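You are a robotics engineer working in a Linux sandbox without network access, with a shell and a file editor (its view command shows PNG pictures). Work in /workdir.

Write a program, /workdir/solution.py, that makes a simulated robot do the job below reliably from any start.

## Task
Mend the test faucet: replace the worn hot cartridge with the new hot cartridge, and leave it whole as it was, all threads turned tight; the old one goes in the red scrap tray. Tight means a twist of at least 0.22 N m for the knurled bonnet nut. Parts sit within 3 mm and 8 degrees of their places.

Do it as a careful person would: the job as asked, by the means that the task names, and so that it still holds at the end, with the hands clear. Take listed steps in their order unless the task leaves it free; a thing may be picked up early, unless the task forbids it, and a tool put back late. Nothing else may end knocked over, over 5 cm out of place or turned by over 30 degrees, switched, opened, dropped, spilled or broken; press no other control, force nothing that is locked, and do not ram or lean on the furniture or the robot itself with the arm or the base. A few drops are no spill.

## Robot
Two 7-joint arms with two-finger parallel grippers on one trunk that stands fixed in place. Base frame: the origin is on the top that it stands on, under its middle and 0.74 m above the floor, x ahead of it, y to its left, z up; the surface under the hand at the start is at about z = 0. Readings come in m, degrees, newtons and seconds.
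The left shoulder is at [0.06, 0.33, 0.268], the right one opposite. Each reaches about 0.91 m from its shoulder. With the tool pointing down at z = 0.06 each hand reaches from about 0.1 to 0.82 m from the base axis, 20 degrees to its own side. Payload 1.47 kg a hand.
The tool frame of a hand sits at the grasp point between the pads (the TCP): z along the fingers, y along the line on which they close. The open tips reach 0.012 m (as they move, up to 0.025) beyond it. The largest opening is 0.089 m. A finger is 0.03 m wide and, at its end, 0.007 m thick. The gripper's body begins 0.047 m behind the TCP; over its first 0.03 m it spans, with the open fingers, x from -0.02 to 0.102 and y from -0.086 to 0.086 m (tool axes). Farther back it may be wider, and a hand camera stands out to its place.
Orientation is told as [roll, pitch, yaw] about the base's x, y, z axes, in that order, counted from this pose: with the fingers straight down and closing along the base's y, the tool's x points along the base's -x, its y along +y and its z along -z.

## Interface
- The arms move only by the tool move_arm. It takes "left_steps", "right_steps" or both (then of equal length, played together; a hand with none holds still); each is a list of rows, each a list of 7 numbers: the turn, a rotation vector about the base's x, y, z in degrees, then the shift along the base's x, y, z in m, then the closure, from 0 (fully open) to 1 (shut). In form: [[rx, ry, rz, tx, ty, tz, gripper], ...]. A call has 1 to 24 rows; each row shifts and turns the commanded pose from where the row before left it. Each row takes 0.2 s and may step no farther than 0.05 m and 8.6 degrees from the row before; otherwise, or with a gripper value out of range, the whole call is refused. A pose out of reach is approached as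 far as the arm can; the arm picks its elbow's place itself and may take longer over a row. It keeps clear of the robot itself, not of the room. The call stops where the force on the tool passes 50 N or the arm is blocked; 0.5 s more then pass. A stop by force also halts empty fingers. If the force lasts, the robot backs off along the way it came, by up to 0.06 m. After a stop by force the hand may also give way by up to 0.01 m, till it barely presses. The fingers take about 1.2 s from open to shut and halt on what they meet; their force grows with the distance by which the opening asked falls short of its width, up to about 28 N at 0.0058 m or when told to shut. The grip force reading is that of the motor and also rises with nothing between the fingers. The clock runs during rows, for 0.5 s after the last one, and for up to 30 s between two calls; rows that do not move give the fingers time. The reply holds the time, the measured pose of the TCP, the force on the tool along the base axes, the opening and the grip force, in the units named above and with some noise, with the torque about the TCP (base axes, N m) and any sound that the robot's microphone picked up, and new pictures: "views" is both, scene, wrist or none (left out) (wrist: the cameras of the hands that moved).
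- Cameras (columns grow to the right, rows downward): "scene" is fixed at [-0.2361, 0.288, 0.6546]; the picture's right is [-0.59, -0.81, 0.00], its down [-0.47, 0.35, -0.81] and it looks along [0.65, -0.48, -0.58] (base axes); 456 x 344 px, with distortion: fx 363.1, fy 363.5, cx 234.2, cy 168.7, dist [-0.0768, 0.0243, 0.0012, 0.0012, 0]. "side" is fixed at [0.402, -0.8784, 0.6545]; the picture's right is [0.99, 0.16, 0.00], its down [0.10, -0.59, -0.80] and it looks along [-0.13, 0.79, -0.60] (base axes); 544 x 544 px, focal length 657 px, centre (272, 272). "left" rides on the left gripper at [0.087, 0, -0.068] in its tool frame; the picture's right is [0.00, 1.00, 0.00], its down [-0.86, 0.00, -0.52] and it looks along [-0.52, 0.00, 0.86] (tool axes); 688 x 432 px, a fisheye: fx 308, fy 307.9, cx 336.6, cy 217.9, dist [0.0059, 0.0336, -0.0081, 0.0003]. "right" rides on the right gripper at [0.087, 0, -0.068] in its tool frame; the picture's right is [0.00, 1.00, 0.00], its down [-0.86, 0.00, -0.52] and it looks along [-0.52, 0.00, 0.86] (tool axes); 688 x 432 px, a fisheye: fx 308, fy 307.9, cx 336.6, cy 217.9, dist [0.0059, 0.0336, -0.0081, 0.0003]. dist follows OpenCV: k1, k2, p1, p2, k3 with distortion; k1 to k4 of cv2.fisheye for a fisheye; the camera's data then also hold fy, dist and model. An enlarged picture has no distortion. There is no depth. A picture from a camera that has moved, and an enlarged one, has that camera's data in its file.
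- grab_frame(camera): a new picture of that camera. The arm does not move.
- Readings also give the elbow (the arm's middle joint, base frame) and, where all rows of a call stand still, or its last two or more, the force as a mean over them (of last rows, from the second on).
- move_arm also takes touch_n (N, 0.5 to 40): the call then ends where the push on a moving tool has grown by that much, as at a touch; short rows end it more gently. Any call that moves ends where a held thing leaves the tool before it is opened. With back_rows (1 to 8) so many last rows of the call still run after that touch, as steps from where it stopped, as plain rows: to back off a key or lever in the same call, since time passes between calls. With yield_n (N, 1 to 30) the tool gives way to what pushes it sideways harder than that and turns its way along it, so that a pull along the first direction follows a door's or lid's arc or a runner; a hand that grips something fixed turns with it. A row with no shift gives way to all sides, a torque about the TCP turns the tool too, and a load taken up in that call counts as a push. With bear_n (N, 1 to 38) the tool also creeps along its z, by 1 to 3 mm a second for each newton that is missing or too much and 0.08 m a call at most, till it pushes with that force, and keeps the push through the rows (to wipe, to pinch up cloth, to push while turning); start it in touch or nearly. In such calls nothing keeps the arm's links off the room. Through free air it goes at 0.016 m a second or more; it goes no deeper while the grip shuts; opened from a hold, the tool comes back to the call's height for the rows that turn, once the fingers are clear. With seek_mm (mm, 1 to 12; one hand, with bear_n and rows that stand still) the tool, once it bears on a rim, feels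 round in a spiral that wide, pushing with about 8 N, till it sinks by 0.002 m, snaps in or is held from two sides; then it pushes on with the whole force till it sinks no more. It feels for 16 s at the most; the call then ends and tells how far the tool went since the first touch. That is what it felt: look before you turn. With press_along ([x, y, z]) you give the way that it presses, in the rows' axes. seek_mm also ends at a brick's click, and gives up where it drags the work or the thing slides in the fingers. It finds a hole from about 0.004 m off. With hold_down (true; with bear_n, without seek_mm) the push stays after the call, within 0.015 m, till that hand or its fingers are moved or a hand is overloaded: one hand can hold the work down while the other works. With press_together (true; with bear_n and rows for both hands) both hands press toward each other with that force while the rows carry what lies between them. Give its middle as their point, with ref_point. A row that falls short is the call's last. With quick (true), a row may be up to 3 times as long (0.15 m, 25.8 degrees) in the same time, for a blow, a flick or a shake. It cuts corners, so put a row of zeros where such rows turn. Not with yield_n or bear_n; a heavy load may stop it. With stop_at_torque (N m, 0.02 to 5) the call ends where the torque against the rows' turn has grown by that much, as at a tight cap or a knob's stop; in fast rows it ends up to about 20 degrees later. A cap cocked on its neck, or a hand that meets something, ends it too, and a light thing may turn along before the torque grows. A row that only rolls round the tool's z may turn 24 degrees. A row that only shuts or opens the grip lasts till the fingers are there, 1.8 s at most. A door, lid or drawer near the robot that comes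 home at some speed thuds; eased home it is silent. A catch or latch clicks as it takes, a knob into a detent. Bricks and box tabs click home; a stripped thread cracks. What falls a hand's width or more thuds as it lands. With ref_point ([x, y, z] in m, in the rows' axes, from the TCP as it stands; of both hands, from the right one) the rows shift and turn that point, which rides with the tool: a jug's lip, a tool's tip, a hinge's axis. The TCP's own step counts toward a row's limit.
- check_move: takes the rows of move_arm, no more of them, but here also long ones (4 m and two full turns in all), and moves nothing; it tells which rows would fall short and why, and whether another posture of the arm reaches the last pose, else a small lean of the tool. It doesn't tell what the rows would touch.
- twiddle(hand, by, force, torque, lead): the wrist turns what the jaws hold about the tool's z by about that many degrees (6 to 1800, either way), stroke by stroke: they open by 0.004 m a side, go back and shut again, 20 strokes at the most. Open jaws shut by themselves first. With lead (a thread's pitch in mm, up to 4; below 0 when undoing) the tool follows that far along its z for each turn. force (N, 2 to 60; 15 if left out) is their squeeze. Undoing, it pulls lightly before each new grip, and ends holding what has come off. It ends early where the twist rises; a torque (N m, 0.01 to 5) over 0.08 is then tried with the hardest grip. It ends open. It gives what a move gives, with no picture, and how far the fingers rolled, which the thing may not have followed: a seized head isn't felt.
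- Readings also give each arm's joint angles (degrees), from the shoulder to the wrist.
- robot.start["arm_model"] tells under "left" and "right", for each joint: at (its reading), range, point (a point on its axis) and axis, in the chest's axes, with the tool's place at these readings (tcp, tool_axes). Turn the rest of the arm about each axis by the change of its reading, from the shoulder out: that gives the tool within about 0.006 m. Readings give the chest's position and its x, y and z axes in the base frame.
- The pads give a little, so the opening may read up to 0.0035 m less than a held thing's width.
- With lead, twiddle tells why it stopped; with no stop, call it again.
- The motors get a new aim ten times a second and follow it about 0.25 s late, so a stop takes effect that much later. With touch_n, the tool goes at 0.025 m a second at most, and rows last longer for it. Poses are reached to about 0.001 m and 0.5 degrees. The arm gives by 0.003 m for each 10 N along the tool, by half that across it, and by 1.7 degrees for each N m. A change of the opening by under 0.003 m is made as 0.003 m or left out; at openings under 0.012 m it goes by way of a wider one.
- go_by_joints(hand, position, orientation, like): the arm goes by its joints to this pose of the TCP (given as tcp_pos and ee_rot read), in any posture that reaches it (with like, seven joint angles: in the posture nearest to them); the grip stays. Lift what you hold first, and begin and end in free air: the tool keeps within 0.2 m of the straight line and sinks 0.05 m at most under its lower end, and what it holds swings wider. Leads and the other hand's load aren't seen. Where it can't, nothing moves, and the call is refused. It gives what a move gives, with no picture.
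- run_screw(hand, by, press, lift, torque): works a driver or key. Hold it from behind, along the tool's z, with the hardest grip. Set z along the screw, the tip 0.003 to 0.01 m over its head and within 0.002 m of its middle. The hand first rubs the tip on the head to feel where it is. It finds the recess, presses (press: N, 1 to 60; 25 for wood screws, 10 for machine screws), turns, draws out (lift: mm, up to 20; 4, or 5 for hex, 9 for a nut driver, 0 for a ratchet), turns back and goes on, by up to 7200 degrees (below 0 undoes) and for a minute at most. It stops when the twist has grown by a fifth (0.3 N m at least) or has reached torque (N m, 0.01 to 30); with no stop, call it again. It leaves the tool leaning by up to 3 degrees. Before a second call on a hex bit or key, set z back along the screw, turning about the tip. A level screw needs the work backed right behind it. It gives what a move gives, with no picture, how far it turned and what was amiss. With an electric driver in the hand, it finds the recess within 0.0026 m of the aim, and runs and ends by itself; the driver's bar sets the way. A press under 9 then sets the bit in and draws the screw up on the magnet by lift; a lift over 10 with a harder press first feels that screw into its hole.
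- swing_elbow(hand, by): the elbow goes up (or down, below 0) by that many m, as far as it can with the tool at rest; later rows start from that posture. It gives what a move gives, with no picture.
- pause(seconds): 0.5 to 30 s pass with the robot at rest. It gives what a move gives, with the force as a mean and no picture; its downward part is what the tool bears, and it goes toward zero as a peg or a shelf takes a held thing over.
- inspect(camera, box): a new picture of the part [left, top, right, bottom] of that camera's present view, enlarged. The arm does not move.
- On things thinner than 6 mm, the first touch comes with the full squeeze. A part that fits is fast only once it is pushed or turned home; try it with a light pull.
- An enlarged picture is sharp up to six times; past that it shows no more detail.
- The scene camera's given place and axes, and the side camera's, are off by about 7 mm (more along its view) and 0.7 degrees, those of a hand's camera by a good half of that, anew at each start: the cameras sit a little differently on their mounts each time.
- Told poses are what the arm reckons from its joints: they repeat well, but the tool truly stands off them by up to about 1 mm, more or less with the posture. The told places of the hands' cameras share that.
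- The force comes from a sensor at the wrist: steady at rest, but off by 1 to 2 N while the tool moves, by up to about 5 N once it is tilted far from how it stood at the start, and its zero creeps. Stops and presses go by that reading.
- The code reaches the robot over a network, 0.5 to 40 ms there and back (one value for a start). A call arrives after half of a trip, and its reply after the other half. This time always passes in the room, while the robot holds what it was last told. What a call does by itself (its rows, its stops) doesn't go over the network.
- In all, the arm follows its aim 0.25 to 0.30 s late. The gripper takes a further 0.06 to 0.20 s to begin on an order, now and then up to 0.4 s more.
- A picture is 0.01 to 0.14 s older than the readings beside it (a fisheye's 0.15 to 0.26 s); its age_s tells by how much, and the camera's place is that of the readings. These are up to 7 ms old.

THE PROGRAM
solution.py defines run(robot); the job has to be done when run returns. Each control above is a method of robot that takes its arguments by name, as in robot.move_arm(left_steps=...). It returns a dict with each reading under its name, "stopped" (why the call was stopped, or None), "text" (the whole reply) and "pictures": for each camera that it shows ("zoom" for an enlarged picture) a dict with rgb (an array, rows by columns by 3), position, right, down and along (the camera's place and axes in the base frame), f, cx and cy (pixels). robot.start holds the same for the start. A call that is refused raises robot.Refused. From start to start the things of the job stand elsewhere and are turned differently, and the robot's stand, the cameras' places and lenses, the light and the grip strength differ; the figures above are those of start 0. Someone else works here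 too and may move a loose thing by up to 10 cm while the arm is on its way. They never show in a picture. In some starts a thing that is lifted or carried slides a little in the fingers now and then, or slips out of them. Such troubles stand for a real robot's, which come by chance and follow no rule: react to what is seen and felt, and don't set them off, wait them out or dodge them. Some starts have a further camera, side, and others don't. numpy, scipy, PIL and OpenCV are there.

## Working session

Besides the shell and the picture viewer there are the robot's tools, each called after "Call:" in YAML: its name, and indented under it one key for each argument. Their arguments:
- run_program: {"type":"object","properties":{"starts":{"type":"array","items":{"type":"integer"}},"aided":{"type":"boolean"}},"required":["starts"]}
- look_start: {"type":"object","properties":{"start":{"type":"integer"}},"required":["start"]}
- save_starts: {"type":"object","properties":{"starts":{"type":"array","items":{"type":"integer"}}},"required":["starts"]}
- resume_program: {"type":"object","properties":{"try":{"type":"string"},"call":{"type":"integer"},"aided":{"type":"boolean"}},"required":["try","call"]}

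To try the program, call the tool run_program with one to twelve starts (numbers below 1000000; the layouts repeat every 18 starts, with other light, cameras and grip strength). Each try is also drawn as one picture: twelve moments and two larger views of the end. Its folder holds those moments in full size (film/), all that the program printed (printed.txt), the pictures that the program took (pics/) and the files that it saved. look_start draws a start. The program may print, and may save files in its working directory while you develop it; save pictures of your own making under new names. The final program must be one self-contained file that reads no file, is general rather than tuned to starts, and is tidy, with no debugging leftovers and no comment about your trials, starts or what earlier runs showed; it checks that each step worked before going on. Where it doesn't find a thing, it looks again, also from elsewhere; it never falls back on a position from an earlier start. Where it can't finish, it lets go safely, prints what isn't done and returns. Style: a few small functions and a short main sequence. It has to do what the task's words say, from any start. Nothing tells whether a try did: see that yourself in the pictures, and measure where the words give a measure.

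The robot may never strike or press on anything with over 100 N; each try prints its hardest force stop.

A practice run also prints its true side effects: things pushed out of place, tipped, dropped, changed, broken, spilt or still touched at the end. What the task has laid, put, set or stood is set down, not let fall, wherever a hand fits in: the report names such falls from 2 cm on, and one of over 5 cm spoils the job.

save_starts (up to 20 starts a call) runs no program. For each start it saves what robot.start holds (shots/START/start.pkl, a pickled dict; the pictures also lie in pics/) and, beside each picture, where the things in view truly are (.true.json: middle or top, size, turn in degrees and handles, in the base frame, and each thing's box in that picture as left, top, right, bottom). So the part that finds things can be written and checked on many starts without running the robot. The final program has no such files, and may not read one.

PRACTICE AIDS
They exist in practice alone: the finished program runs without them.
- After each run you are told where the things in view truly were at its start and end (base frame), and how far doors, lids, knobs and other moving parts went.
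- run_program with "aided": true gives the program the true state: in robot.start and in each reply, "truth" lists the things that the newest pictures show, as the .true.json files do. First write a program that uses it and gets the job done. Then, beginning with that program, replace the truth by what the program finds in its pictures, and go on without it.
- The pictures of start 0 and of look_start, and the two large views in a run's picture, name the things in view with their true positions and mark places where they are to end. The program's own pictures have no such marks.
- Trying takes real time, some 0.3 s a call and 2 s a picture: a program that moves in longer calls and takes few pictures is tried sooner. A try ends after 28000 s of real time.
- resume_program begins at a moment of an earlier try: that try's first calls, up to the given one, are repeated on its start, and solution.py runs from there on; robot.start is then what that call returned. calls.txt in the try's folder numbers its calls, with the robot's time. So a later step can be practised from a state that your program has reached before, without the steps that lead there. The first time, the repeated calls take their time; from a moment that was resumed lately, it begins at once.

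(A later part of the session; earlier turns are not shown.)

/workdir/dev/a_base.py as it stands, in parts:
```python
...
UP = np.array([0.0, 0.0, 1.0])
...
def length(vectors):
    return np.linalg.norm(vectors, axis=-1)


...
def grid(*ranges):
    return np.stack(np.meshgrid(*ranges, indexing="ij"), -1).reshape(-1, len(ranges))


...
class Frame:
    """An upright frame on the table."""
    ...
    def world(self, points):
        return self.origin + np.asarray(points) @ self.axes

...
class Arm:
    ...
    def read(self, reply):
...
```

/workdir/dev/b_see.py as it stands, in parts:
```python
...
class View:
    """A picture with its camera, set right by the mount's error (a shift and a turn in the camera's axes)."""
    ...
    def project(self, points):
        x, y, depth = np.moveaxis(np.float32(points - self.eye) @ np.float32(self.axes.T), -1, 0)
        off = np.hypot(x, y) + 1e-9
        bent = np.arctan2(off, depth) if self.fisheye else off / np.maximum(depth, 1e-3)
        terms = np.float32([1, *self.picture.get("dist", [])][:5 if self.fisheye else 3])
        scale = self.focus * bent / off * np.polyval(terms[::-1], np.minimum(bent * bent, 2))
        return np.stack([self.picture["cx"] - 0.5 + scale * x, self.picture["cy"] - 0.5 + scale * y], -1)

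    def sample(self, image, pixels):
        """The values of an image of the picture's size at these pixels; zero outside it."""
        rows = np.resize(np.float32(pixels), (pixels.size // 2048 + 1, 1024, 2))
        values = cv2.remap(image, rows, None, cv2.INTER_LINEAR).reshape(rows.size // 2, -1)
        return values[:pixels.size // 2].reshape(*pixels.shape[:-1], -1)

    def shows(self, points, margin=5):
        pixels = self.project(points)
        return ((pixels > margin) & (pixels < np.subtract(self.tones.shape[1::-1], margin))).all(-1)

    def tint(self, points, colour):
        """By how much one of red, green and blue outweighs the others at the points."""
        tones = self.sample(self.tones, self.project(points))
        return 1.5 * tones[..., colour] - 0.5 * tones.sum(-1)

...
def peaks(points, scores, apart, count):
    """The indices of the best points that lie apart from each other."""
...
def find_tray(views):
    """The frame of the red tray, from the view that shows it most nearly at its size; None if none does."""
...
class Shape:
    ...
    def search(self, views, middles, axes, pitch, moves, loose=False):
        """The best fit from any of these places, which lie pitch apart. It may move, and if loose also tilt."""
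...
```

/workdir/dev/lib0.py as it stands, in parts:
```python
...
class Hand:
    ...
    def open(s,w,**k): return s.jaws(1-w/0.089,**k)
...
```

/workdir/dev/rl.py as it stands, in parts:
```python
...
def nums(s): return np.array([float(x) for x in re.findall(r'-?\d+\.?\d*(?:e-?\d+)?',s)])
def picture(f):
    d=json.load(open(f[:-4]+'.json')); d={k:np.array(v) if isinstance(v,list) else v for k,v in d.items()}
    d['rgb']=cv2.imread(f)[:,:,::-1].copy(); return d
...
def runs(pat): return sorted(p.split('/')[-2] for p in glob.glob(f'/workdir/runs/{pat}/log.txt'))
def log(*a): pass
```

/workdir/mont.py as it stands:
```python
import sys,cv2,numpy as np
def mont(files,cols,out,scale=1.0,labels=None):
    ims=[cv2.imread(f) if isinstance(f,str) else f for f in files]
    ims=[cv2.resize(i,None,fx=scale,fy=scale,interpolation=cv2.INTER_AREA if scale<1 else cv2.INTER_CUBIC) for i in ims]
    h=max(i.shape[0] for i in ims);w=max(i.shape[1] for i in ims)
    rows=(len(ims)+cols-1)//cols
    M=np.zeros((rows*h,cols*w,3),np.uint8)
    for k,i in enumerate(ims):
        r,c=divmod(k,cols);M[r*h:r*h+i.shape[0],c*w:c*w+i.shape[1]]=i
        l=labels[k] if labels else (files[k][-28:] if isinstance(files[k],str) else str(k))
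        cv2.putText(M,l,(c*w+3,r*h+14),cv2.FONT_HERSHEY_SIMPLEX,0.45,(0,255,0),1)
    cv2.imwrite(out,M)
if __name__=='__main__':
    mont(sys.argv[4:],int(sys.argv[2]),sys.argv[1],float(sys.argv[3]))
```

View /workdir/runs/033_start325/film.png

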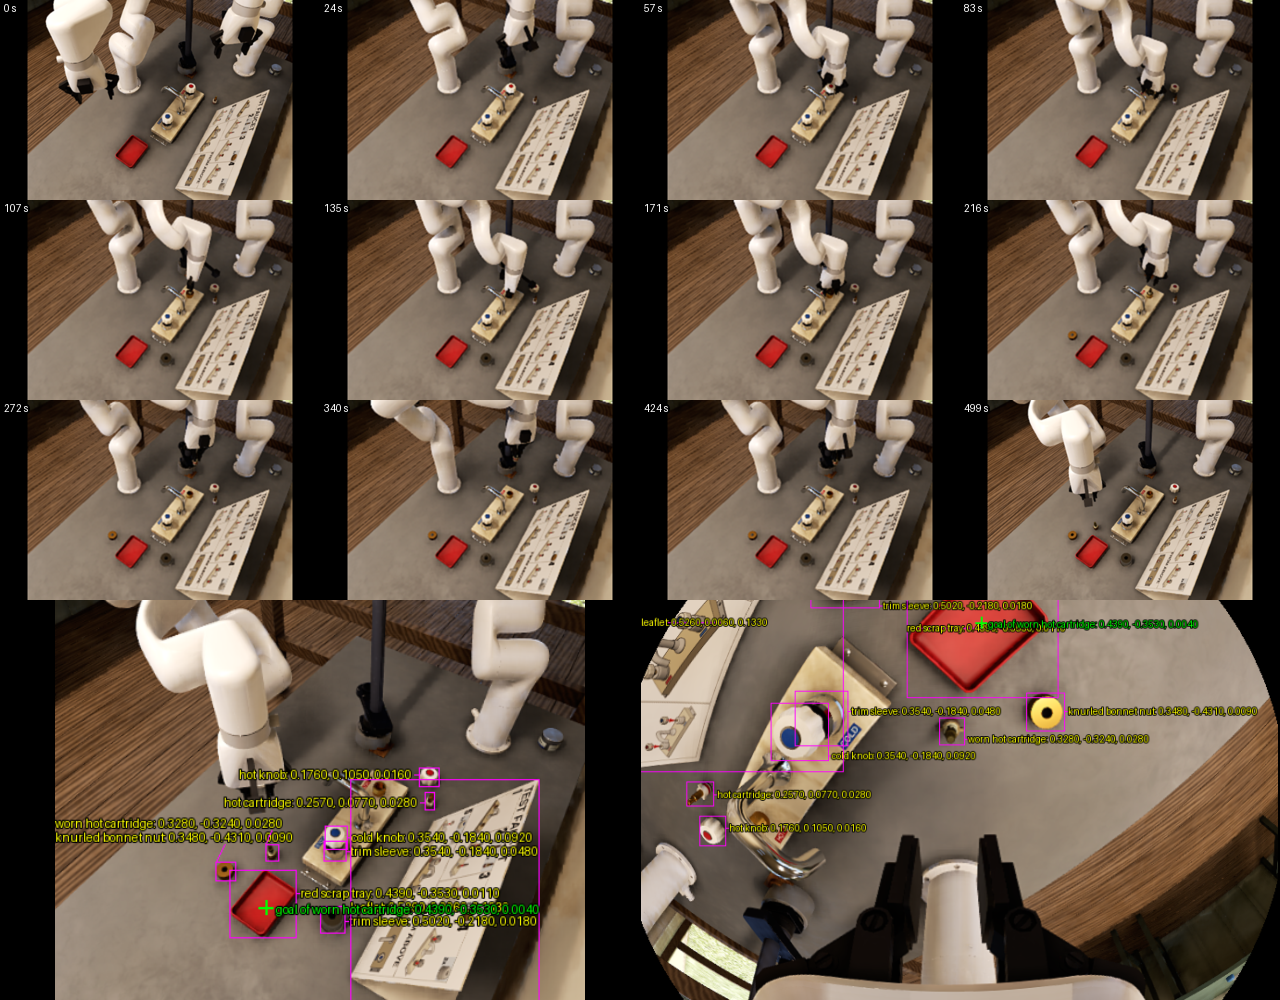

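```bash
cd /workdir; L=runs/033_start325/log.txt; grep -n -E "^room|merit" $L; awk '/STEP scrap/{p=1} p' $L | cut -c1-200 | head -70; grep -h PULL runs/033_*/log.txt | awk '{print $2}' | sort -n | uniq -c
```

```text
3:faucet merit 0.80 (array([ 0.216, -0.054,  0.   ]), np.float64(-44.99999999999999))
25:faucet merit 0.53 (array([ 0.214, -0.044,  0.   ]), np.float64(-44.58780725859768))
27:room [ 0.2119 -0.0421  0.    ] -44.775386779180245 leaflet [0.192 0.162 0.   ] tray [ 0.3767 -0.0583  0.    ] bare 1283
STEP scrap the worn cartridge
  r t=204.6 [0.3477, -0.4305, 0.1018, 60.3, 0.2] F [0.3, 0.1, 0.0] T [-0.02, 0.06, 0.01] w 0.0271 j [-49, -23, 32, 159, 18, 42, 87] 
  r t=205.7 [0.3477, -0.4306, 0.1018, 60.3, 0.2] F [0.1, 0.3, 0.1] T [-0.06, 0.03, 0.01] w 0.0271 j [-35, -21, 17, 160, 9, 40, 94] ['right hand out of reach, approached as far as the arm can: row 1']
   route 39 top 0.20 plan 2.6s [0.212, -0.042, 0.085, 315.225, 0.0] no. 1 [47.0, -13.0, 16.0, 157.0, 6.0, 36.0, -78.0]
  r t=211.1 [0.3263, -0.1685, 0.1999, -139.9003, 0.1] F [0.3, 0.1, 0.3] T [-0.02, 0.05, 0.0] w 0.0271 j [18, -31, 12, 150, 7, 61, -15] 
  r t=214.4 [0.214, -0.0429, 0.1605, -44.7, 0.0] F [0.1, -0.1, 0.5] T [0.02, 0.02, 0.01] w 0.0271 j [48, -24, 13, 151, 7, 52, -79] 
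  r t=215.3 [0.2139, -0.0434, 0.1604, -44.8, -0.0] F [0.0, 0.0, 0.3] T [0.0, 0.01, 0.01] w 0.0271 j [48, -24, 13, 152, 7, 52, -79] 
PIC 13 ['zoom']
FIT worn cartridge score 0.40 [ 0.7  0.7 62. ] axis [0. 0. 1.] mark was -45 None
  r t=216.3 [0.2128, -0.0422, 0.1594, -44.8, 0.0] F [-0.1, 0.2, 0.3] T [-0.03, 0.0, 0.02] w 0.0271 j [49, -24, 13, 151, 7, 52, -79] 
  r t=219.2 [0.2129, -0.0425, 0.0991, -44.8, 0.0] F [0.2, 0.0, 0.3] T [0.01, 0.04, 0.01] w 0.0271 j [48, -16, 15, 156, 6, 39, -78] 
  r t=220.6 [0.2131, -0.0421, 0.0848, -44.8, 0.0] F [-0.1, 0.1, 0.3] T [-0.02, 0.0, 0.0] w 0.0271 j [48, -13, 15, 157, 6, 36, -77] 
  r t=222.1 [0.2131, -0.0421, 0.0846, -44.8, 0.0] F [-0.3, -0.2, 0.2] T [-0.04, 0.01, 0.0] w 0.0119 j [48, -13, 15, 157, 6, 36, -77] 
  r t=223.4 [0.2129, -0.0422, 0.0943, -44.8, 0.0] F [0.0, 0.2, -0.2] T [-0.01, 0.0, 0.01] w 0.0119 j [48, -15, 15, 156, 6, 38, -78] 
  r t=225.6 [0.2127, -0.0422, 0.1704, -44.8, 0.0] F [0.1, 0.0, -0.1] T [-0.01, 0.04, 0.01] w 0.0119 j [49, -25, 13, 150, 7, 54, -79] 
   route 22 top 0.24 plan 0.4s [0.438, -0.349, 0.2, -90.0, 0.0] no. 1 [20.0, -17.0, -21.0, 138.0, -7.0, 58.0, -87.0]
  r t=230.4 [0.4386, -0.3496, 0.1993, -89.8, -0.1] F [0.0, 0.1, -0.1] T [-0.03, 0.0, 0.02] w 0.0119 j [20, -17, -21, 138, -7, 58, -87] 
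  r t=231.3 [0.4386, -0.3495, 0.1995, -89.8002, -0.1] F [0.0, 0.0, 0.0] T [-0.01, 0.01, 0.01] w 0.0119 j [20, -17, -21, 138, -7, 58, -87] 
PIC 14 ['right']
   no way {'ranked': 60, 'conv': 399, 'j[7]': 201} [  0.4386  -0.3495   0.1995 -89.8002  -0.1   ] [ 19.6 -16.6 -21.3 137.7  -7.1  58.1 -87.2]
   route 22 top 0.30 plan 9.5s [0.212, -0.042, 0.3, -89.8, 0.0] no. 1 [36.0, -33.0, 21.0, 133.0, 11.0, 78.0, -39.0]
  r t=243.1 [0.2108, -0.0416, 0.3002, -89.8, 0.0] F [-0.1, 0.1, 0.0] T [-0.01, 0.0, 0.0] w 0.0119 j [35, -33, 21, 133, 11, 79, -39] 
   no way {'ranked': 60, 'conv': 124, 'j[7]': 116} [  0.2119  -0.0421   0.3    -89.8002   0.    ] [ 35.4 -32.6  20.9 132.6  11.4  78.6 -39.2]
TROUBLE worn cartridge the arm has no clear way there
  r t=248.8 [0.211, -0.0419, 0.3002, -89.8002, -0.1] F [-0.1, 0.0, 0.2] T [0.01, -0.01, -0.01] w 0.0119 j [35, -33, 21, 133, 11, 79, -39] 
  r t=249.7 [0.2107, -0.0419, 0.31, -89.9002, -0.1] F [-0.4, 0.1, -0.2] T [-0.03, -0.05, 0.0] w 0.0119 j [35, -33, 21, 131, 11, 80, -39] 
  r t=250.7 [0.2106, -0.0417, 0.3099, -89.8002, -0.1] F [-0.4, 0.0, -0.2] T [-0.02, -0.04, 0.0] w 0.0119 j [35, -33, 21, 131, 11, 80, -39] 
PIC 15 ['zoom']
FIT worn cartridge score 0.44 [ -1.4   0.3 287.7] axis [0. 0. 1.] mark was -45 None
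GAUGE [ 0.2 -0.1 22.6] [ 0.9  0.6 22.1]
   no way {'ranked': 60, 'conv': 135, 'j[7]': 105} [  0.2106  -0.0417   0.3099 -89.8002  -0.1   ] [ 35.3 -32.6  20.6 131.1  11.1  80.1 -39.2]
TROUBLE worn cartridge the arm has no clear way there
  r t=256.1 [0.2106, -0.0417, 0.3099, -89.8002, -0.1] F [-0.3, 0.1, -0.3] T [-0.03, -0.03, 0.0] w 0.0119 j [35, -33, 21, 131, 11, 80, -39] 
  r t=257.0 [0.2112, -0.042, 0.3199, -89.9002, -0.1] F [0.0, 0.2, 0.0] T [-0.03, 0.0, 0.0] w 0.0119 j [35, -32, 20, 129, 11, 82, -39] 
  r t=258.0 [0.2111, -0.0419, 0.3199, -89.8002, -0.1] F [-0.1, 0.2, 0.1] T [-0.05, -0.01, 0.0] w 0.0119 j [35, -32, 20, 129, 11, 82, -39] 
PIC 16 ['zoom']
FIT worn cartridge score 0.41 [ -1.1   0.7 298. ] axis [0. 0. 1.] mark was -45 None
GAUGE [ 0.9  0.6 22.1] [ 1.1  0.6 21.9]
   no way {'ranked': 60, 'conv': 135, 'j[7]': 105} [  0.2111  -0.0419   0.3199 -89.8002  -0.1   ] [ 35.2 -32.5  20.4 129.4  10.9  81.7 -39.1]
TROUBLE worn cartridge the arm has no clear way there
  r t=263.0 [0.2111, -0.0419, 0.3199, -89.8002, -0.1] F [-0.1, 0.2, 0.0] T [-0.03, -0.01, 0.0] w 0.0119 j [35, -32, 20, 129, 11, 82, -39] 
  r t=263.9 [0.2111, -0.0416, 0.3299, -89.9002, -0.1] F [-0.1, 0.1, -0.1] T [-0.02, -0.01, 0.01] w 0.0119 j [35, -32, 20, 128, 11, 83, -39] 
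  r t=264.9 [0.2111, -0.0415, 0.3297, -89.9002, -0.1] F [-0.2, 0.0, 0.0] T [0.0, -0.03, 0.01] w 0.0119 j [35, -32, 20, 128, 11, 83, -39] 
PIC 17 ['zoom']
FIT worn cartridge score 0.41 [ -1.    0.6 307.9] axis [0. 0. 1.] mark was -45 None
GAUGE [ 1.1  0.6 21.9] [ 0.6  0.6 21.8]
   no way {'ranked': 60, 'conv': 137, 'j[7]': 103} [  0.2111  -0.0415   0.3297 -89.9002  -0.1   ] [ 35.2 -32.3  20.2 127.6  10.7  83.3 -39. ]
   route 15 top 0.33 plan 4.5s [0.212, -0.042, 0.3, 0.1, 0.0] no. 1 [55.0, -30.0, 6.0, 133.0, 3.0, 77.0, -121.0]
  r t=272.1 [0.2126, -0.0417, 0.3002, -0.2007, 0.2] F [-0.2, 0.0, 0.1] T [0.0, -0.02, 0.01] w 0.0119 j [55, -30, 5, 133, 3, 77, -121] 
   no way {'ranked': 60, 'j[7]': 148, 'conv': 92} [ 0.2119 -0.0421  0.3     0.0998  0.    ] [  55.2  -30.2    5.3  133.     3.    77.1 -120.6]
TROUBLE worn cartridge the arm has no clear way there
  r t=276.5 [0.2125, -0.0418, 0.3003, -0.2003, 0.2] F [0.0, -0.1, 0.0] T [0.01, 0.01, 0.01] w 0.0119 j [55, -30, 5, 133, 3, 77, -121] 
  r t=277.4 [0.2125, -0.0422, 0.3106, -0.2007, 0.2] F [-0.3, -0.1, -0.3] T [0.0, -0.03, 0.02] w 0.0119 j [55, -30, 5, 131, 3, 79, -121] 
  r t=278.4 [0.2124, -0.0422, 0.3104, -0.2003, 0.2] F [-0.2, -0.1, -0.2] T [0.0, -0.02, 0.02] w 0.0119 j [55, -30, 5, 131, 3, 79, -121] 
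PIC 18 ['zoom']
FIT worn cartridge score 0.36 [ -1.3   0.2 288.4] axis [0. 0. 1.] mark was -45 None
GAUGE [ 0.6  0.6 21.8] [ 1.2  1.1 22. ]
   no way {'ranked': 60, 'j[7]': 138, 'conv': 102} [ 0.2124 -0.0422  0.3104 -0.2003  0.2   ] [  55.2  -30.2    5.2  131.3    2.9   78.8 -120.6]
TROUBLE worn cartridge the arm has no clear way there
  r t=283.0 [0.2124, -0.0422, 0.3104, -0.2003, 0.2] F [-0.1, -0.2, -0.2] T [0.01, -0.01, 0.02] w 0.0119 j [55, -30, 5, 131, 3, 79, -121] 
  r t=283.9 [0.2124, -0.0421, 0.32, -0.3007, 0.2] F [-0.1, 0.0, -0.2] T [-0.01, 0.0, 0.0] w 0.0119 j [55, -30, 5, 130, 3, 80, -121] 
  r t=284.9 [0.2124, -0.042, 0.32, -0.2003, 0.2] F [-0.1, -0.2, -0.2] T [0.02, -0.02, 0.0] w 0.0119 j [55, -30, 5, 130, 3, 80, -121] 
PIC 19 ['zoom']
FIT worn cartridge score 0.36 [ -1.6   0.1 298. ] axis [0. 0. 1.] mark was -45 None
GAUGE [ 1.2  1.1 22. ] [ 1.4  1.1 22. ]
   no way {'ranked': 60, 'j[7]': 140, 'conv': 100} [ 0.2124 -0.042   0.32   -0.2003  0.2   ] [  55.2  -30.2    5.2  129.7    2.9   80.4 -120.6]
   route 36 top 0.32 plan 3.4s [0.212, -0.042, 0.3, -270.2, 0.0] no. 1 [-8.0, -53.0, 47.0, 130.0, 36.0, 92.0, 116.0]
  r t=293.8 [0.2122, -0.0417, 0.3202, -190.5, 0.0] F [0.1, -0.2, -0.2] T [0.04, 0.02, 0.01] w 0.0119 j [11, -40, 36, 128, 22, 86, 49] 
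  r t=296.5 [0.2127, -0.0419, 0.3006, -269.9002, 0.1] F [-0.1, -0.2, 0.0] T [0.03, -0.01, 0.0] w 0.0119 j [-9, -53, 47, 130, 36, 92, 115] 
  r t=298.1 [0.2127, -0.042, 0.3001, -269.9, -0.0] F [-0.2, -0.1, -0.3] T [0.03, -0.03, 0.01] w 0.0119 j [48, -31, 11, 133, 6, 78, 146] ['right hand out of reach, approached as far as the arm can: row
     39 0.0
      6 0.0001
      1 0.0002
      1 0.0021
      1 0.0022
      1 0.0023
      2 0.0024
      3 0.0025
      1 0.0026
      1 0.0027
      2 0.0031
```

```bash
cd /workdir; grep -n "def find_tray" -B3 -A45 dev/b_see.py; cat dev/rl.py; ls runs/033_start325/pics/*right.png
```

```text
144-    return np.sort(found, 0)[-2]
145-
146-
147:def find_tray(views):
148-    """The frame of the red tray, from the view that shows it most nearly at its size; None if none does."""
149-    xs, ys = np.arange(-0.2, 1.0, 0.003), np.arange(-0.9, 0.9, 0.003)
150-    points, found = grid(xs, ys, [0.018]), []
151-    for view in views:
152-        tint = view.tint(points, 0)
153-        red = np.uint8(tint > np.median(tint[view.shows(points)]) + 0.5).reshape(len(xs), len(ys))
154-        red = cv2.morphologyEx(red, cv2.MORPH_OPEN, np.ones((5, 5)))
155-        for i in peaks(points, cv2.blur(np.float32(red), (25, 25)).ravel() - 0.5, 0.12, 3):
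156-            patch = points[(red.ravel() > 0) & (length(points - points[i]) < 0.1)]
157-            middle, (a, b), yaw = cv2.minAreaRect(np.float32(patch[:, :2]))
158-            found.append((np.hypot(max(a, b) - 0.12, min(a, b) - 0.09), Frame(middle, yaw if a > b else yaw + 90)))
159-    miss, tray = min(found, key=lambda entry: entry[0], default=(1, None))
160-    return tray if miss < 0.025 else None
161-
162-
163-def find_leaflet(views, faucet):
164-    """The frame of the leaflet behind the faucet, from its lower edge and its leaning sides."""
165-    edge = np.linspace(0.05, 0.95, 14)[:, None]
166-    side, foot = np.array([0, 0.153, 0.265]), np.array([0.42, 0, 0])
167-    points = np.r_[edge * side - foot / 2, edge * side + foot / 2, (edge - 0.5) * foot]
168-    tangents = unit(np.repeat([side, side, foot], len(edge), 0))
169-    origins, found = faucet.world(grid(np.arange(-0.15, 0.4, 0.006), np.arange(0.06, 0.3, 0.006), [0])), []
170-    for yaw in faucet.yaw + np.arange(-24, 25, 2):
171-        axes = Frame(faucet.origin, yaw).axes
172-        outlines = origins[:, None] + points @ axes, tangents @ axes, np.ones(len(points), bool)
173-        scores = sum(view.match(*outlines, 0.003) for view in views)
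174-        found.append((scores.max(), Frame(origins[scores.argmax()], yaw)))
175-    return max(found, key=lambda entry: entry[0])[1]
176-
177-
178-def clutter(views, points):
179-    """How full of edges the pictures are at the points: the least of the views that show each, 1 where none does."""
180-    seen = []
181-    for view in views:
182-        busy = cv2.GaussianBlur(length(view.edges(0)), (0, 0), 6)
183-        seen.append(np.where(view.shows(points, 15), view.sample(busy, view.project(points))[:, 0], 1))
184-    return np.min(seen, 0)
185-
186-
187-# ---------------------------------------------------------------- the parts
188-
189-WARY = 0.6
190-
191-
192-class Shape:
"""Loads the pictures and fits of a full run from its log."""
import sys,re,json,glob,time,collections
import numpy as np
exec(open('/workdir/dev/a_base.py').read()); exec(open('/workdir/dev/b_see.py').read()); exec(open('/workdir/dev/c_job.py').read())
np.set_printoptions(precision=4,suppress=True,linewidth=200)
say=print
sys.path.insert(0,'/workdir')
from mont import mont
def nums(s): return np.array([float(x) for x in re.findall(r'-?\d+\.?\d*(?:e-?\d+)?',s)])
def picture(f):
    d=json.load(open(f[:-4]+'.json')); d={k:np.array(v) if isinstance(v,list) else v for k,v in d.items()}
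    d['rgb']=cv2.imread(f)[:,:,::-1].copy(); return d
def draw(v,shape,mid,ax,col=(0,255,0),im=None):
    im=v.picture["rgb"][:,:,::-1].copy() if im is None else im
    p,t,s=shape.outline(mid[None],ax[None],v.eye,1.5)
    for q in v.project(p)[s&v.window(p)]: cv2.circle(im,tuple((q*8).round().astype(int)),8 if not v.fisheye else 0,col,-1,cv2.LINE_AA,3)
    return im
SH={'knob':KNOB,'trim sleeve':SLEEVE,'bonnet nut':NUT,'worn cartridge':CARTRIDGE,'new cartridge':CARTRIDGE}
def load(run):
    files=sorted(f for f in glob.glob(f'/workdir/runs/{run}/pics/*.png') if '/000_' not in f)
    files.sort(key=lambda f:int(f.split('/')[-1].split('_')[0]))
    out=[];pend=[];mount=None;step='';L=open(f'/workdir/runs/{run}/log.txt').read().split('\n')
    for k,l in enumerate(L):
        if l.startswith('cal '): x=nums(l)[2:]; mount=np.r_[x[:3]/1000,np.radians(x[3:])]
        if l.startswith('room '): x=nums(l); faucet=Frame(x[:2],x[3])
        if l.startswith('STEP'): step=l[5:]
        if l.startswith('PIC'):
            if 'zoom' in l: pend.append(files[int(l.split()[1])-1])
            else: pend=[]
        if l.startswith('FIT'):
            m=re.match(r'FIT (.*) score (\S+) \[(.*?)\] axis \[(.*?)\] mark was (\S+) (.*)',l)
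            mid=faucet.world(nums(m[3])/1000); e=nums(m[6])
            out.append(dict(run=run,name=m[1],score=float(m[2]),mid=mid,axis=unit(nums(m[4])),true=mid-e[:3]/1000 if len(e) else None,yaw=e[3] if len(e) else None,files=pend[-2:],mount=mount,faucet=faucet,step=step,
                            kind='gauge' if L[k+1].startswith('GAUGE') else 'examine' if len(pend)>1 else 'sight')); pend=[]
    return out
def views(d): return [View(picture(f),d['mount']) for f in d['files']]
def runs(pat): return sorted(p.split('/')[-2] for p in glob.glob(f'/workdir/runs/{pat}/log.txt'))
def log(*a): pass
runs/033_start325/pics/000_right.png
runs/033_start325/pics/012_right.png
runs/033_start325/pics/016_right.png
runs/033_start325/pics/021_right.png
runs/033_start325/pics/025_right.png
runs/033_start325/pics/179_right.png
```

```bash
cd /workdir; cat dev/b_see.py
```

```text
# ---------------------------------------------------------------- pictures

class View:
    """A picture with its camera, set right by the mount's error (a shift and a turn in the camera's axes)."""

    def __init__(self, picture, mount=np.zeros(6)):
        self.picture, self.fields, self.window = picture, {}, lambda points: True
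        self.tones = np.log(picture["rgb"].astype(np.float32) + 20)
        self.fisheye, self.focus = picture.get("model") == "fisheye", picture["f"]
        self.remount(mount)

    def remount(self, mount):
        told = np.array([self.picture[name] for name in ("right", "down", "along")])
        self.axes = Rotation.from_rotvec(mount[3:]).as_matrix() @ told
        self.eye = self.picture["position"] + mount[:3] @ told
        return self

    def project(self, points):
        x, y, depth = np.moveaxis(np.float32(points - self.eye) @ np.float32(self.axes.T), -1, 0)
        off = np.hypot(x, y) + 1e-9
        bent = np.arctan2(off, depth) if self.fisheye else off / np.maximum(depth, 1e-3)
        terms = np.float32([1, *self.picture.get("dist", [])][:5 if self.fisheye else 3])
        scale = self.focus * bent / off * np.polyval(terms[::-1], np.minimum(bent * bent, 2))
        return np.stack([self.picture["cx"] - 0.5 + scale * x, self.picture["cy"] - 0.5 + scale * y], -1)

    def sample(self, image, pixels):
        """The values of an image of the picture's size at these pixels; zero outside it."""
        rows = np.resize(np.float32(pixels), (pixels.size // 2048 + 1, 1024, 2))
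        values = cv2.remap(image, rows, None, cv2.INTER_LINEAR).reshape(rows.size // 2, -1)
        return values[:pixels.size // 2].reshape(*pixels.shape[:-1], -1)

    def shows(self, points, margin=5):
        pixels = self.project(points)
        return ((pixels > margin) & (pixels < np.subtract(self.tones.shape[1::-1], margin))).all(-1)

    def tint(self, points, colour):
        """By how much one of red, green and blue outweighs the others at the points."""
        tones = self.sample(self.tones, self.project(points))
        return 1.5 * tones[..., colour] - 0.5 * tones.sum(-1)

    def edges(self, blur):
        """At each pixel the doubled angle of the edge there, as a vector that is about 1 long on any clear edge."""
        if not self.fields:
            image = cv2.GaussianBlur(self.tones, (0, 0), 0.7 if self.fisheye else 1.2)
            field = np.square(cv2.Sobel(image, -1, 1, 0) + 1j * cv2.Sobel(image, -1, 0, 1)).sum(-1)
            size = np.sqrt(np.abs(field)) + 1e-3
            ridge = cv2.morphologyEx(size, cv2.MORPH_TOPHAT, np.ones((13, 13)))
            field *= (ridge / size) ** 2 / (cv2.dilate(size, np.ones((3, 3))) ** 2 + 8 * np.median(size) ** 2)
            self.fields[0] = np.float32(np.dstack([field.real, field.imag]))
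        if blur not in self.fields:
            blurred = cv2.GaussianBlur(self.fields[0], (0, 0), blur) * float(np.hypot(1, blur / 1.3))
            self.fields = {0: self.fields[0], blur: blurred}
        return self.fields[blur]

    def match(self, points, tangents, shown, slack, wary=0):
        """For each set of points, how well edges through them lie on those of the picture, give or take slack metres.

        Matches that all run one way, as any straight edge offers them, lose the share wary of their worth.
        """
        blur = slack * self.focus / np.median(length(points[:, 0] - self.eye))
        pixels = self.project(points)
        ways = (self.project(points + 0.001 * tangents) - pixels) @ np.complex64([1, 1j])
        field = self.sample(self.edges(2 ** (round(2 * np.log2(blur)) / 2) if blur > 0.6 else 0), pixels)
        sizes, ways = np.abs(ways), ways / (ways.conj() + 1e-9)
        weights = sizes * (shown & self.window(points))
        agree = weights * np.clip(-field[..., 0] * ways.real - field[..., 1] * ways.imag, -1, 1)
        worth = agree.sum(-1) - wary * np.abs((agree * ways).sum(-1))
        return worth / np.maximum(weights.sum(-1), 0.45 * sizes.sum(-1))


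CAMERA = np.array([0.087, 0, -0.068])


class Eye:
    """The camera on a hand."""

    def __init__(self, arm):
        self.arm, self.mount = arm, np.zeros(6)
        self.first, self.place, self.axes = View(arm.robot.start["pictures"][arm.side]), arm.pose[:3], arm.axes

    def wide(self):
        self.arm.settle()
        return View(keep(self.arm, self.arm.robot.grab_frame(camera=self.arm.side))["pictures"][self.arm.side], self.mount)

    def close(self, point, radius=0.045):
        """An enlarged view of the ball round the point."""
        arm, first = self.arm, self.first.remount(self.mount)
        arm.settle()
        point = self.place + self.axes @ arm.axes.T @ (point - arm.pose[:3])
        half, size = first.focus * radius / length(point - first.eye), np.array(first.tones.shape[1::-1])
        pixel = np.clip(first.project(point), 20, size - 20)
        box = np.r_[np.maximum(pixel - half, 0), np.minimum(pixel + half, size)].round().astype(int).tolist()
        return View(keep(arm, arm.robot.inspect(camera=arm.side, box=box))["pictures"]["zoom"], self.mount)


def climb(score, count, slack, rounds):
    """So many numbers near zero that score best, and their score; score takes sets of them and a shrinking slack."""
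    random, middle, scatter = np.random.default_rng(0), np.zeros(count), np.eye(count)
    for now in np.geomspace(*slack, rounds):
        tries = random.multivariate_normal(middle, scatter, 150)
        best = tries[np.argsort(-score(tries, now))[:12]]
        middle, scatter = best.mean(0), 0.25 * scatter + 0.45 * (best - middle).T @ (best - middle) / len(best)
    return middle, score(middle[None], slack[1])[0]


def square_to(axis):
    """Two unit vectors square to the axis and to each other."""
    return np.linalg.svd([axis])[2][1:]


def peaks(points, scores, apart, count):
    """The indices of the best points that lie apart from each other."""
    scores, found = scores.copy(), []
    while len(found) < count and (scores > 0).any():
        found.append(np.argmax(scores))
        scores[length(points - points[found[-1]]) < apart] = 0
    return found


def faucet_guesses(view):
    """Faucet frames, each with its merit, from pairs of a red and a blue cap at the knobs' height and distance."""
    xs, ys = np.arange(-0.1, 0.9, 0.002), np.arange(-0.7, 0.7, 0.002)
    points, reach = grid(xs, ys, [0.108]), length(grid(*[np.arange(-9, 10) * 0.002] * 2)).reshape(19, 19)
    cap, ring = reach < 0.008, (reach > 0.012) & (reach < 0.018)
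    spots = []
    for colour in (0, 2):
        tint = view.tint(points, colour).reshape(len(xs), len(ys))
        merit = cv2.filter2D(tint, -1, cap / cap.sum()) - cv2.dilate(tint, np.uint8(ring))
        merit = merit.ravel() * view.shows(points)
        spots.append([(merit[i], points[i]) for i in peaks(points, merit, 0.02, 6)])
    return [(min(red, blue), Frame(hot, bearing(cold - hot))) for (red, hot), (blue, cold) in itertools.product(*spots)
            if abs(length(cold - hot) - 0.2) < 0.015]


def change(before, after, points):
    """How much the colour at the points differs between two rounds of views from the same poses."""
    found = []
    for pair in zip(before, after):
        old, new = (view.sample(cv2.GaussianBlur(view.tones, (0, 0), 1.5), view.project(points)) for view in pair)
        shown = pair[0].shows(points) & pair[1].shows(points)
        found.append(length(new - old - np.median((new - old)[shown], 0)) * shown)
    return np.sort(found, 0)[-2]


def find_tray(views):
    """The frame of the red tray, from the view that shows it most nearly at its size; None if none does."""
    xs, ys = np.arange(-0.2, 1.0, 0.003), np.arange(-0.9, 0.9, 0.003)
    points, found = grid(xs, ys, [0.018]), []
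    for view in views:
        tint = view.tint(points, 0)
        red = np.uint8(tint > np.median(tint[view.shows(points)]) + 0.5).reshape(len(xs), len(ys))
        red = cv2.morphologyEx(red, cv2.MORPH_OPEN, np.ones((5, 5)))
        for i in peaks(points, cv2.blur(np.float32(red), (25, 25)).ravel() - 0.5, 0.12, 3):
            patch = points[(red.ravel() > 0) & (length(points - points[i]) < 0.1)]
            middle, (a, b), yaw = cv2.minAreaRect(np.float32(patch[:, :2]))
            found.append((np.hypot(max(a, b) - 0.12, min(a, b) - 0.09), Frame(middle, yaw if a > b else yaw + 90)))
    miss, tray = min(found, key=lambda entry: entry[0], default=(1, None))
    return tray if miss < 0.025 else None


def find_leaflet(views, faucet):
    """The frame of the leaflet behind the faucet, from its lower edge and its leaning sides."""
    edge = np.linspace(0.05, 0.95, 14)[:, None]
    side, foot = np.array([0, 0.153, 0.265]), np.array([0.42, 0, 0])
    points = np.r_[edge * side - foot / 2, edge * side + foot / 2, (edge - 0.5) * foot]
    tangents = unit(np.repeat([side, side, foot], len(edge), 0))
    origins, found = faucet.world(grid(np.arange(-0.15, 0.4, 0.006), np.arange(0.06, 0.3, 0.006), [0])), []
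    for yaw in faucet.yaw + np.arange(-24, 25, 2):
        axes = Frame(faucet.origin, yaw).axes
        outlines = origins[:, None] + points @ axes, tangents @ axes, np.ones(len(points), bool)
        scores = sum(view.match(*outlines, 0.003) for view in views)
        found.append((scores.max(), Frame(origins[scores.argmax()], yaw)))
    return max(found, key=lambda entry: entry[0])[1]


def clutter(views, points):
    """How full of edges the pictures are at the points: the least of the views that show each, 1 where none does."""
    seen = []
    for view in views:
        busy = cv2.GaussianBlur(length(view.edges(0)), (0, 0), 6)
        seen.append(np.where(view.shows(points, 15), view.sample(busy, view.project(points))[:, 0], 1))
    return np.min(seen, 0)


# ---------------------------------------------------------------- the parts

WARY = 0.6


class Shape:
    """A round part, in mm. Rims: (radius, height, slopes of the faces that meet there). Walls: (radius, from, to).

    Marks are the lines that show its spin, which repeat after period degrees.
    """

    def __init__(self, height, radius, rims, walls, marks=(), period=15):
        self.height, self.radius, self.rims, self.walls = height / 1000, radius / 1000, rims, walls
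        self.marks, self.period = marks, period

    def rise(self, axis, way=UP):
        """How high the part's middle is over what it rests on, or how far the part reaches another way."""
        return self.height / 2 * abs(axis @ way) + self.radius * length(np.cross(axis, way))

    def outline(self, middles, axes, eye, gap):
        """Points, gap mm apart, on the edges of the part at each place; their tangents; which of them the eye sees."""
        rims = [(*rim, turn) for rim in self.rims
                for turn in np.linspace(0, 2 * np.pi, int(6.3 * rim[0] / gap) + 4)[1:]]
        walls = [(r, z, 0, 0, side) for r, low, high in self.walls
                 for z in np.arange(low + gap / 4, high, gap) for side in (-1, 1)]
        r, z, *slopes, turn = np.array(rims + walls).T
        r, z, wall = r / 1000, z / 1000 - self.height / 2, np.arange(len(r)) >= len(rims)
        above = ((eye - middles) * axes).sum(-1)[:, None]
        aside = eye - middles - above * axes
        far, frames = length(aside)[:, None], np.stack([unit(aside), np.cross(axes, unit(aside)), axes], 1)
        turn = np.where(wall, turn * np.arccos(np.minimum(r / (far + 1e-9), 1)), turn)
        cos, sin, zero = np.cos(turn), np.sin(turn), np.zeros_like(turn)
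        facing = [np.cos(slope) * (far * cos - r) + np.sin(slope) * (above - z) > 0 for slope in np.radians(slopes)]
        points = middles[:, None] + np.stack([r * cos, r * sin, z + zero], -1) @ frames
        tangents = np.where(wall[:, None], UP, np.stack([-sin, cos, zero], -1)) @ frames
        return points, tangents, np.where(wall, far > 0.4 * np.abs(above), facing[0] | facing[1])

    def scores(self, views, middles, axes, slack, wary=0):
        """For each view, how well the part fits at each of these places."""
        lots = np.array_split(np.stack(np.broadcast_arrays(middles, axes)), len(middles) // 500 + 1, 1)
        return np.hstack([[view.match(*self.outline(*lot, view.eye, 2 + 2000 * slack), slack, wary) for view in views]
                          for lot in lots])

    def fit(self, views, middle, axis, shifts, tilts=(), slack=(0.0015, 0.0002), rounds=14, wary=0):
        """Moves the part by any mix of the shifts, and its axis by the tilts, to fit the views: middle, axis, score."""
        moves = np.array([[*shift, 0, 0, 0] for shift in shifts] + [[0, 0, 0, *tilt] for tilt in tilts])

        def placed(mixes):
            return middle + mixes @ moves[:, :3], unit(axis + mixes @ moves[:, 3:])

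        def merit(mixes, now):
            return self.scores(views, *placed(mixes), now, wary).mean(0)

        mix, score = climb(merit, len(moves), slack, rounds)
        return *placed(mix), score

    def search(self, views, middles, axes, pitch, moves, loose=False):
        """The best fit from any of these places, which lie pitch apart. It may move, and if loose also tilt."""
        axes, wary, slack = np.broadcast_to(axes, middles.shape), WARY * loose, pitch / 2
        scores = self.scores(views, middles, axes, slack, wary).mean(0)
        fits = []
        for i in peaks(np.c_[middles, 0.02 * axes], scores + 1, 2.7 * pitch, 10 if loose else 3):
            tilts = 0.1 * square_to(axes[i]) if loose else ()
            fits.append(self.fit(views, middles[i], axes[i], slack * moves, tilts, (slack, 0.0003), 8, wary))
        return max(fits, key=lambda fit: fit[2])

    def spin(self, views, middle, axis, guess):
        """The part's own x axis: of the directions that fit its marks, the one nearest to the guess."""
        guess = unit(np.cross(np.cross(axis, guess), axis) + 1e-6)
        if not self.marks:
            return guess
        turns = np.arange(-self.period / 2, self.period / 2, 0.5)
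        xs = Rotation.from_rotvec(np.outer(turns, axis), degrees=True).apply(guess)
        frames = np.stack([xs, np.cross(axis, xs), np.broadcast_to(axis, xs.shape)], 1)
        starts, ends = (np.concatenate([line[part] for line in self.marks]) for part in (slice(-1), slice(1, None)))
        points = middle + ((starts + ends) / 2000 - UP * self.height / 2) @ frames
        tangents = unit(ends - starts) @ frames
        normals = (unit(starts * [1, 1, 0]) + 0.6 * UP * (starts[:, 2:] > 20)) @ frames
        scores = [view.match(points, tangents, normals @ unit(view.eye - middle) > -0.3, 0.0002) for view in views]
        return xs[np.argmax(sum(scores))]


AROUND = np.arange(0, 361, 2.5)
FLUTES = [heading(AROUND) * (22.9 - 1.2 * heading(8 * AROUND)[:, :1]) + UP * z for z in (5, 21.3)]
LUGS = [np.linspace(a, b, 7) * [side, end, 1] for side in (-1, 1) for end in (-1, 1) for a, b in (
    ((2, 9.5, 22.6), (2, 13.5, 22.6)), ((2, 13.5, 22.6), (2, 13.5, 17)),
    ((2, 13.5, 22.6), (0, 13.5, 22.6)), ((2, 13.5, 17), (0, 13.5, 17)))]
KNOB = Shape(31, 23, [(9, 30.5, 90, 90), (11, 30.3, 90, 90), (20.1, 27.3, 90, 30), (17.8, 0, -90, -90),
                      (6.3, 0, -90, -90)], [(23, 6, 22)], FLUTES, 45)
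SLEEVE = Shape(35, 24, [(7.4, 35, 90, 90), (21.1, 35, 90, 20), (23.1, 29, 20, 0), (23.1, 4.7, 0, 0), (25, 2.7, 45, 0),
                        (25, -0.4, 0, -90), (21.5, -0.4, -90, -90)], [(23.2, 6, 29)])
NUT = Shape(17, 19.5, [(6.8, 17, 90, 90), (18.7, 17, 90, 0), (19.2, -1.5, 0, -90), (16.9, -1.5, -90, -90)],
            [(19.5, 0, 16)])
CARTRIDGE = Shape(56, 10, [(3.4, 56, 90, 90), (6, 41.5, 90, 0), (9.7, 22.6, 90, 0),
                           *[(9.6, z, 0, 0) for z in (14, 9, 6.6, 4)], (8.5, 0, -45, -90)],
                  [(9.7, 2, 22), (6, 24, 41), (4.3, 42, 55)], LUGS, 180)
KNOBS = np.array([[0, 0, 0.0925], [0.2, 0, 0.0925]])


def calibrate(views, faucet):
    """The error of the camera's mount and the faucet's frame, from the two knobs as these views show them."""
    sights = []
    for view, (k, knob) in itertools.product(views, enumerate(faucet.world(KNOBS))):
        if view.shows(knob, 30):
            ray = unit(knob - view.eye)
            across = unit(np.cross(ray, view.axes[1]))
            frame = np.array([across, np.cross(ray, across), ray])
            middle, _, score = KNOB.fit([view], knob, UP, frame * [[0.004], [0.004], [0.006]], slack=(0.003, 0.0002))
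            weights = 1 / np.array([0.0003, 0.0003, 0.01 if view.fisheye else 0.0005])
            if score > 0.3:
                sights.append((view, k, view.axes @ (middle - view.eye), weights[:, None] * frame @ view.axes.T))
    if len(sights) < 4 or len({k for _, k, _, _ in sights}) < 2:
        raise Trouble("the knobs do not show")

    def misses(x):
        knobs = Frame(x[6:8], x[8]).world(KNOBS)
        errors = [weights @ (view.remount(x[:6]).axes @ (knobs[k] - view.eye) - seen)
                  for view, k, seen, weights in sights]
        return np.r_[np.ravel(errors), x[:6] / [0.003, 0.003, 0.007, 0.004, 0.004, 0.004]]

    x = least_squares(misses, [0, 0, 0, 0, 0, 0, *faucet.origin[:2], faucet.yaw], loss="soft_l1").x
    say('cal', len(sights), 'rms %.2f' % np.sqrt(np.mean(misses(x) ** 2)), (x[:3] * 1000).round(1), np.degrees(x[3:6]).round(2))  #DEV
    for view in views:
        view.remount(x[:6])
    return x[:6], Frame(x[6:8], x[8])
```

```bash
cd /workdir; cat > /tmp/t1.py <<'E'
exec(open('/workdir/dev/rl.py').read())
v=View(picture('/workdir/runs/033_start325/pics/179_right.png'))
t=find_tray([v]); print(t.origin,t.yaw)
xs, ys = np.arange(-0.2, 1.0, 0.003), np.arange(-0.9, 0.9, 0.003)
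points=grid(xs,ys,[0.018]); tint=v.tint(points,0); med=np.median(tint[v.shows(points)]); print(med)
red=np.uint8(tint>med+0.5).reshape(len(xs),len(ys)); red2=cv2.morphologyEx(red, cv2.MORPH_OPEN, np.ones((5, 5)))
for i in peaks(points, cv2.blur(np.float32(red2), (25, 25)).ravel() - 0.5, 0.12, 3):
    patch = points[(red2.ravel() > 0) & (length(points - points[i]) < 0.1)]
    print(cv2.minAreaRect(np.float32(patch[:, :2])), np.median(tint[(red2.ravel() > 0) & (length(points - points[i]) < 0.1)])-med, len(patch))
im=v.picture['rgb'][:,:,::-1].copy()
cv2.circle(im,tuple(v.project(t.origin+0.018*UP).astype(int)),10,(0,255,0),2)
top=v.sample(np.float32(im),v.project(points)).reshape(len(xs),len(ys),3)
top[red2>0]=(0,255,0)
cv2.imwrite('/tmp/t1.png',np.hstack([im[:400],top.astype(np.uint8)]))
E
python /tmp/t1.py
```

```text
[ 0.929  -0.8749  0.    ] 41.63357925415039
0.10740328
((0.967750072479248, -0.8392500877380371), (0.14212843775749207, 0.07212492823600769), 45.0) 0.6486659 821
((0.4165000915527344, -0.3735000491142273), (0.1442497968673706, 0.11879394948482513), 45.0) 0.80106735 1170
((0.9290345311164856, -0.8749138116836548), (0.12456822395324707, 0.07000736892223358), 41.63357925415039) 0.647604 701
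```

View /tmp/t1.png

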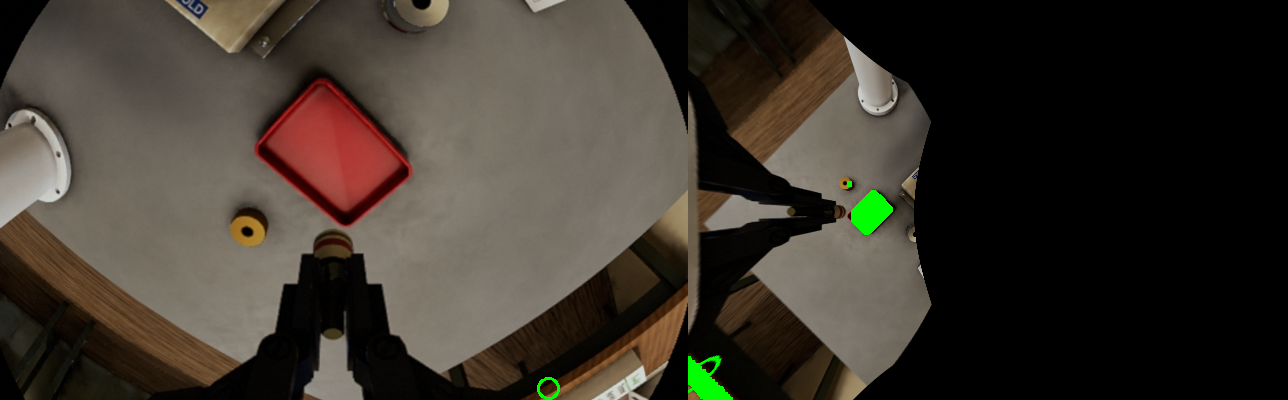

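```bash
cd /workdir; cat > /tmp/t2.py <<'E'
exec(open('/workdir/dev/rl.py').read())
from multiprocessing import Pool
cv2.setNumThreads(1)
def one(run):
    L=open(f'/workdir/runs/{run}/log.txt').read()
    m=re.search(r'^room \[(.*?)\] (\S+) leaflet \[(.*?)\] tray \[(.*?)\]',L,re.M); c=re.search(r'^cal .*',L,re.M)
    if not m: return []
    fa=Frame(nums(m[1]),float(m[2])); tray=fa.world(nums(m[4])); x=nums(c[0])[2:]; mount=np.r_[x[:3]/1000,np.radians(x[3:])]
    out=[]
    for f in sorted(glob.glob(f'/workdir/runs/{run}/pics/*_left.png')+glob.glob(f'/workdir/runs/{run}/pics/*_right.png')):
        if '/000_' in f: continue
        out.append((f,mount,fa.origin,fa.yaw,tray))
    return out
items=sum((one(r) for r in runs('0[23]*')),[])
import pickle; pickle.dump(items,open('/tmp/trayset.pkl','wb')); print(len(items))
def stat(it):
    f,mount,o,yaw,tray=it
    v=View(picture(f),mount)
    pts=o+grid(np.arange(-.6,.6,.006),np.arange(-.6,.6,.006),[0.018]); sh=v.shows(pts)
    t0,t1=v.tint(pts,0),-2*v.tint(pts,1); t0-=np.median(t0[sh]); t1-=np.median(t1[sh])
    d=length((pts-tray)[:,:2]); on=(d<0.045)&(t0>0.3); off=(d>0.17)&(t0>0.5)
    if on.sum()<80: return None
    return [*np.percentile(t0[on],[10,50]),*np.percentile(t1[on],[10,50]),off.sum(),(off&(t1>0.3)).sum(),(off&(t1>0.4)).sum(),(off&(t1>0.5)).sum()]
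with Pool(8) as p: S=np.array([s for s in p.map(stat,items) if s])
print(len(S)); print(np.percentile(S,[0,1,5,50,95,99,100],axis=0).round(2))
print(sorted({round(float(length(i[4]-i[2])),2) for i in items}))
E
nproc; time python /tmp/t2.py
```

```text
2
1137
875
[[  0.35   0.41   0.15   0.45   0.     0.     0.     0.  ]
 [  0.46   0.62   0.23   0.61   0.     0.     0.     0.  ]
 [  0.56   0.7    0.38   0.7    4.     0.     0.     0.  ]
 [  0.7    0.85   0.71   0.89  90.    18.    15.    12.  ]
 [  0.95   1.16   0.95   1.21 205.    39.    33.    26.  ]
 [  1.18   1.39   1.21   1.45 246.52  47.26  40.    32.  ]
 [  1.34   1.47   1.37   1.54 312.    85.    64.    40.  ]]
[0.17, 0.37, 0.38]
real	0m14.243s
user	0m23.919s
sys	0m3.338s
```

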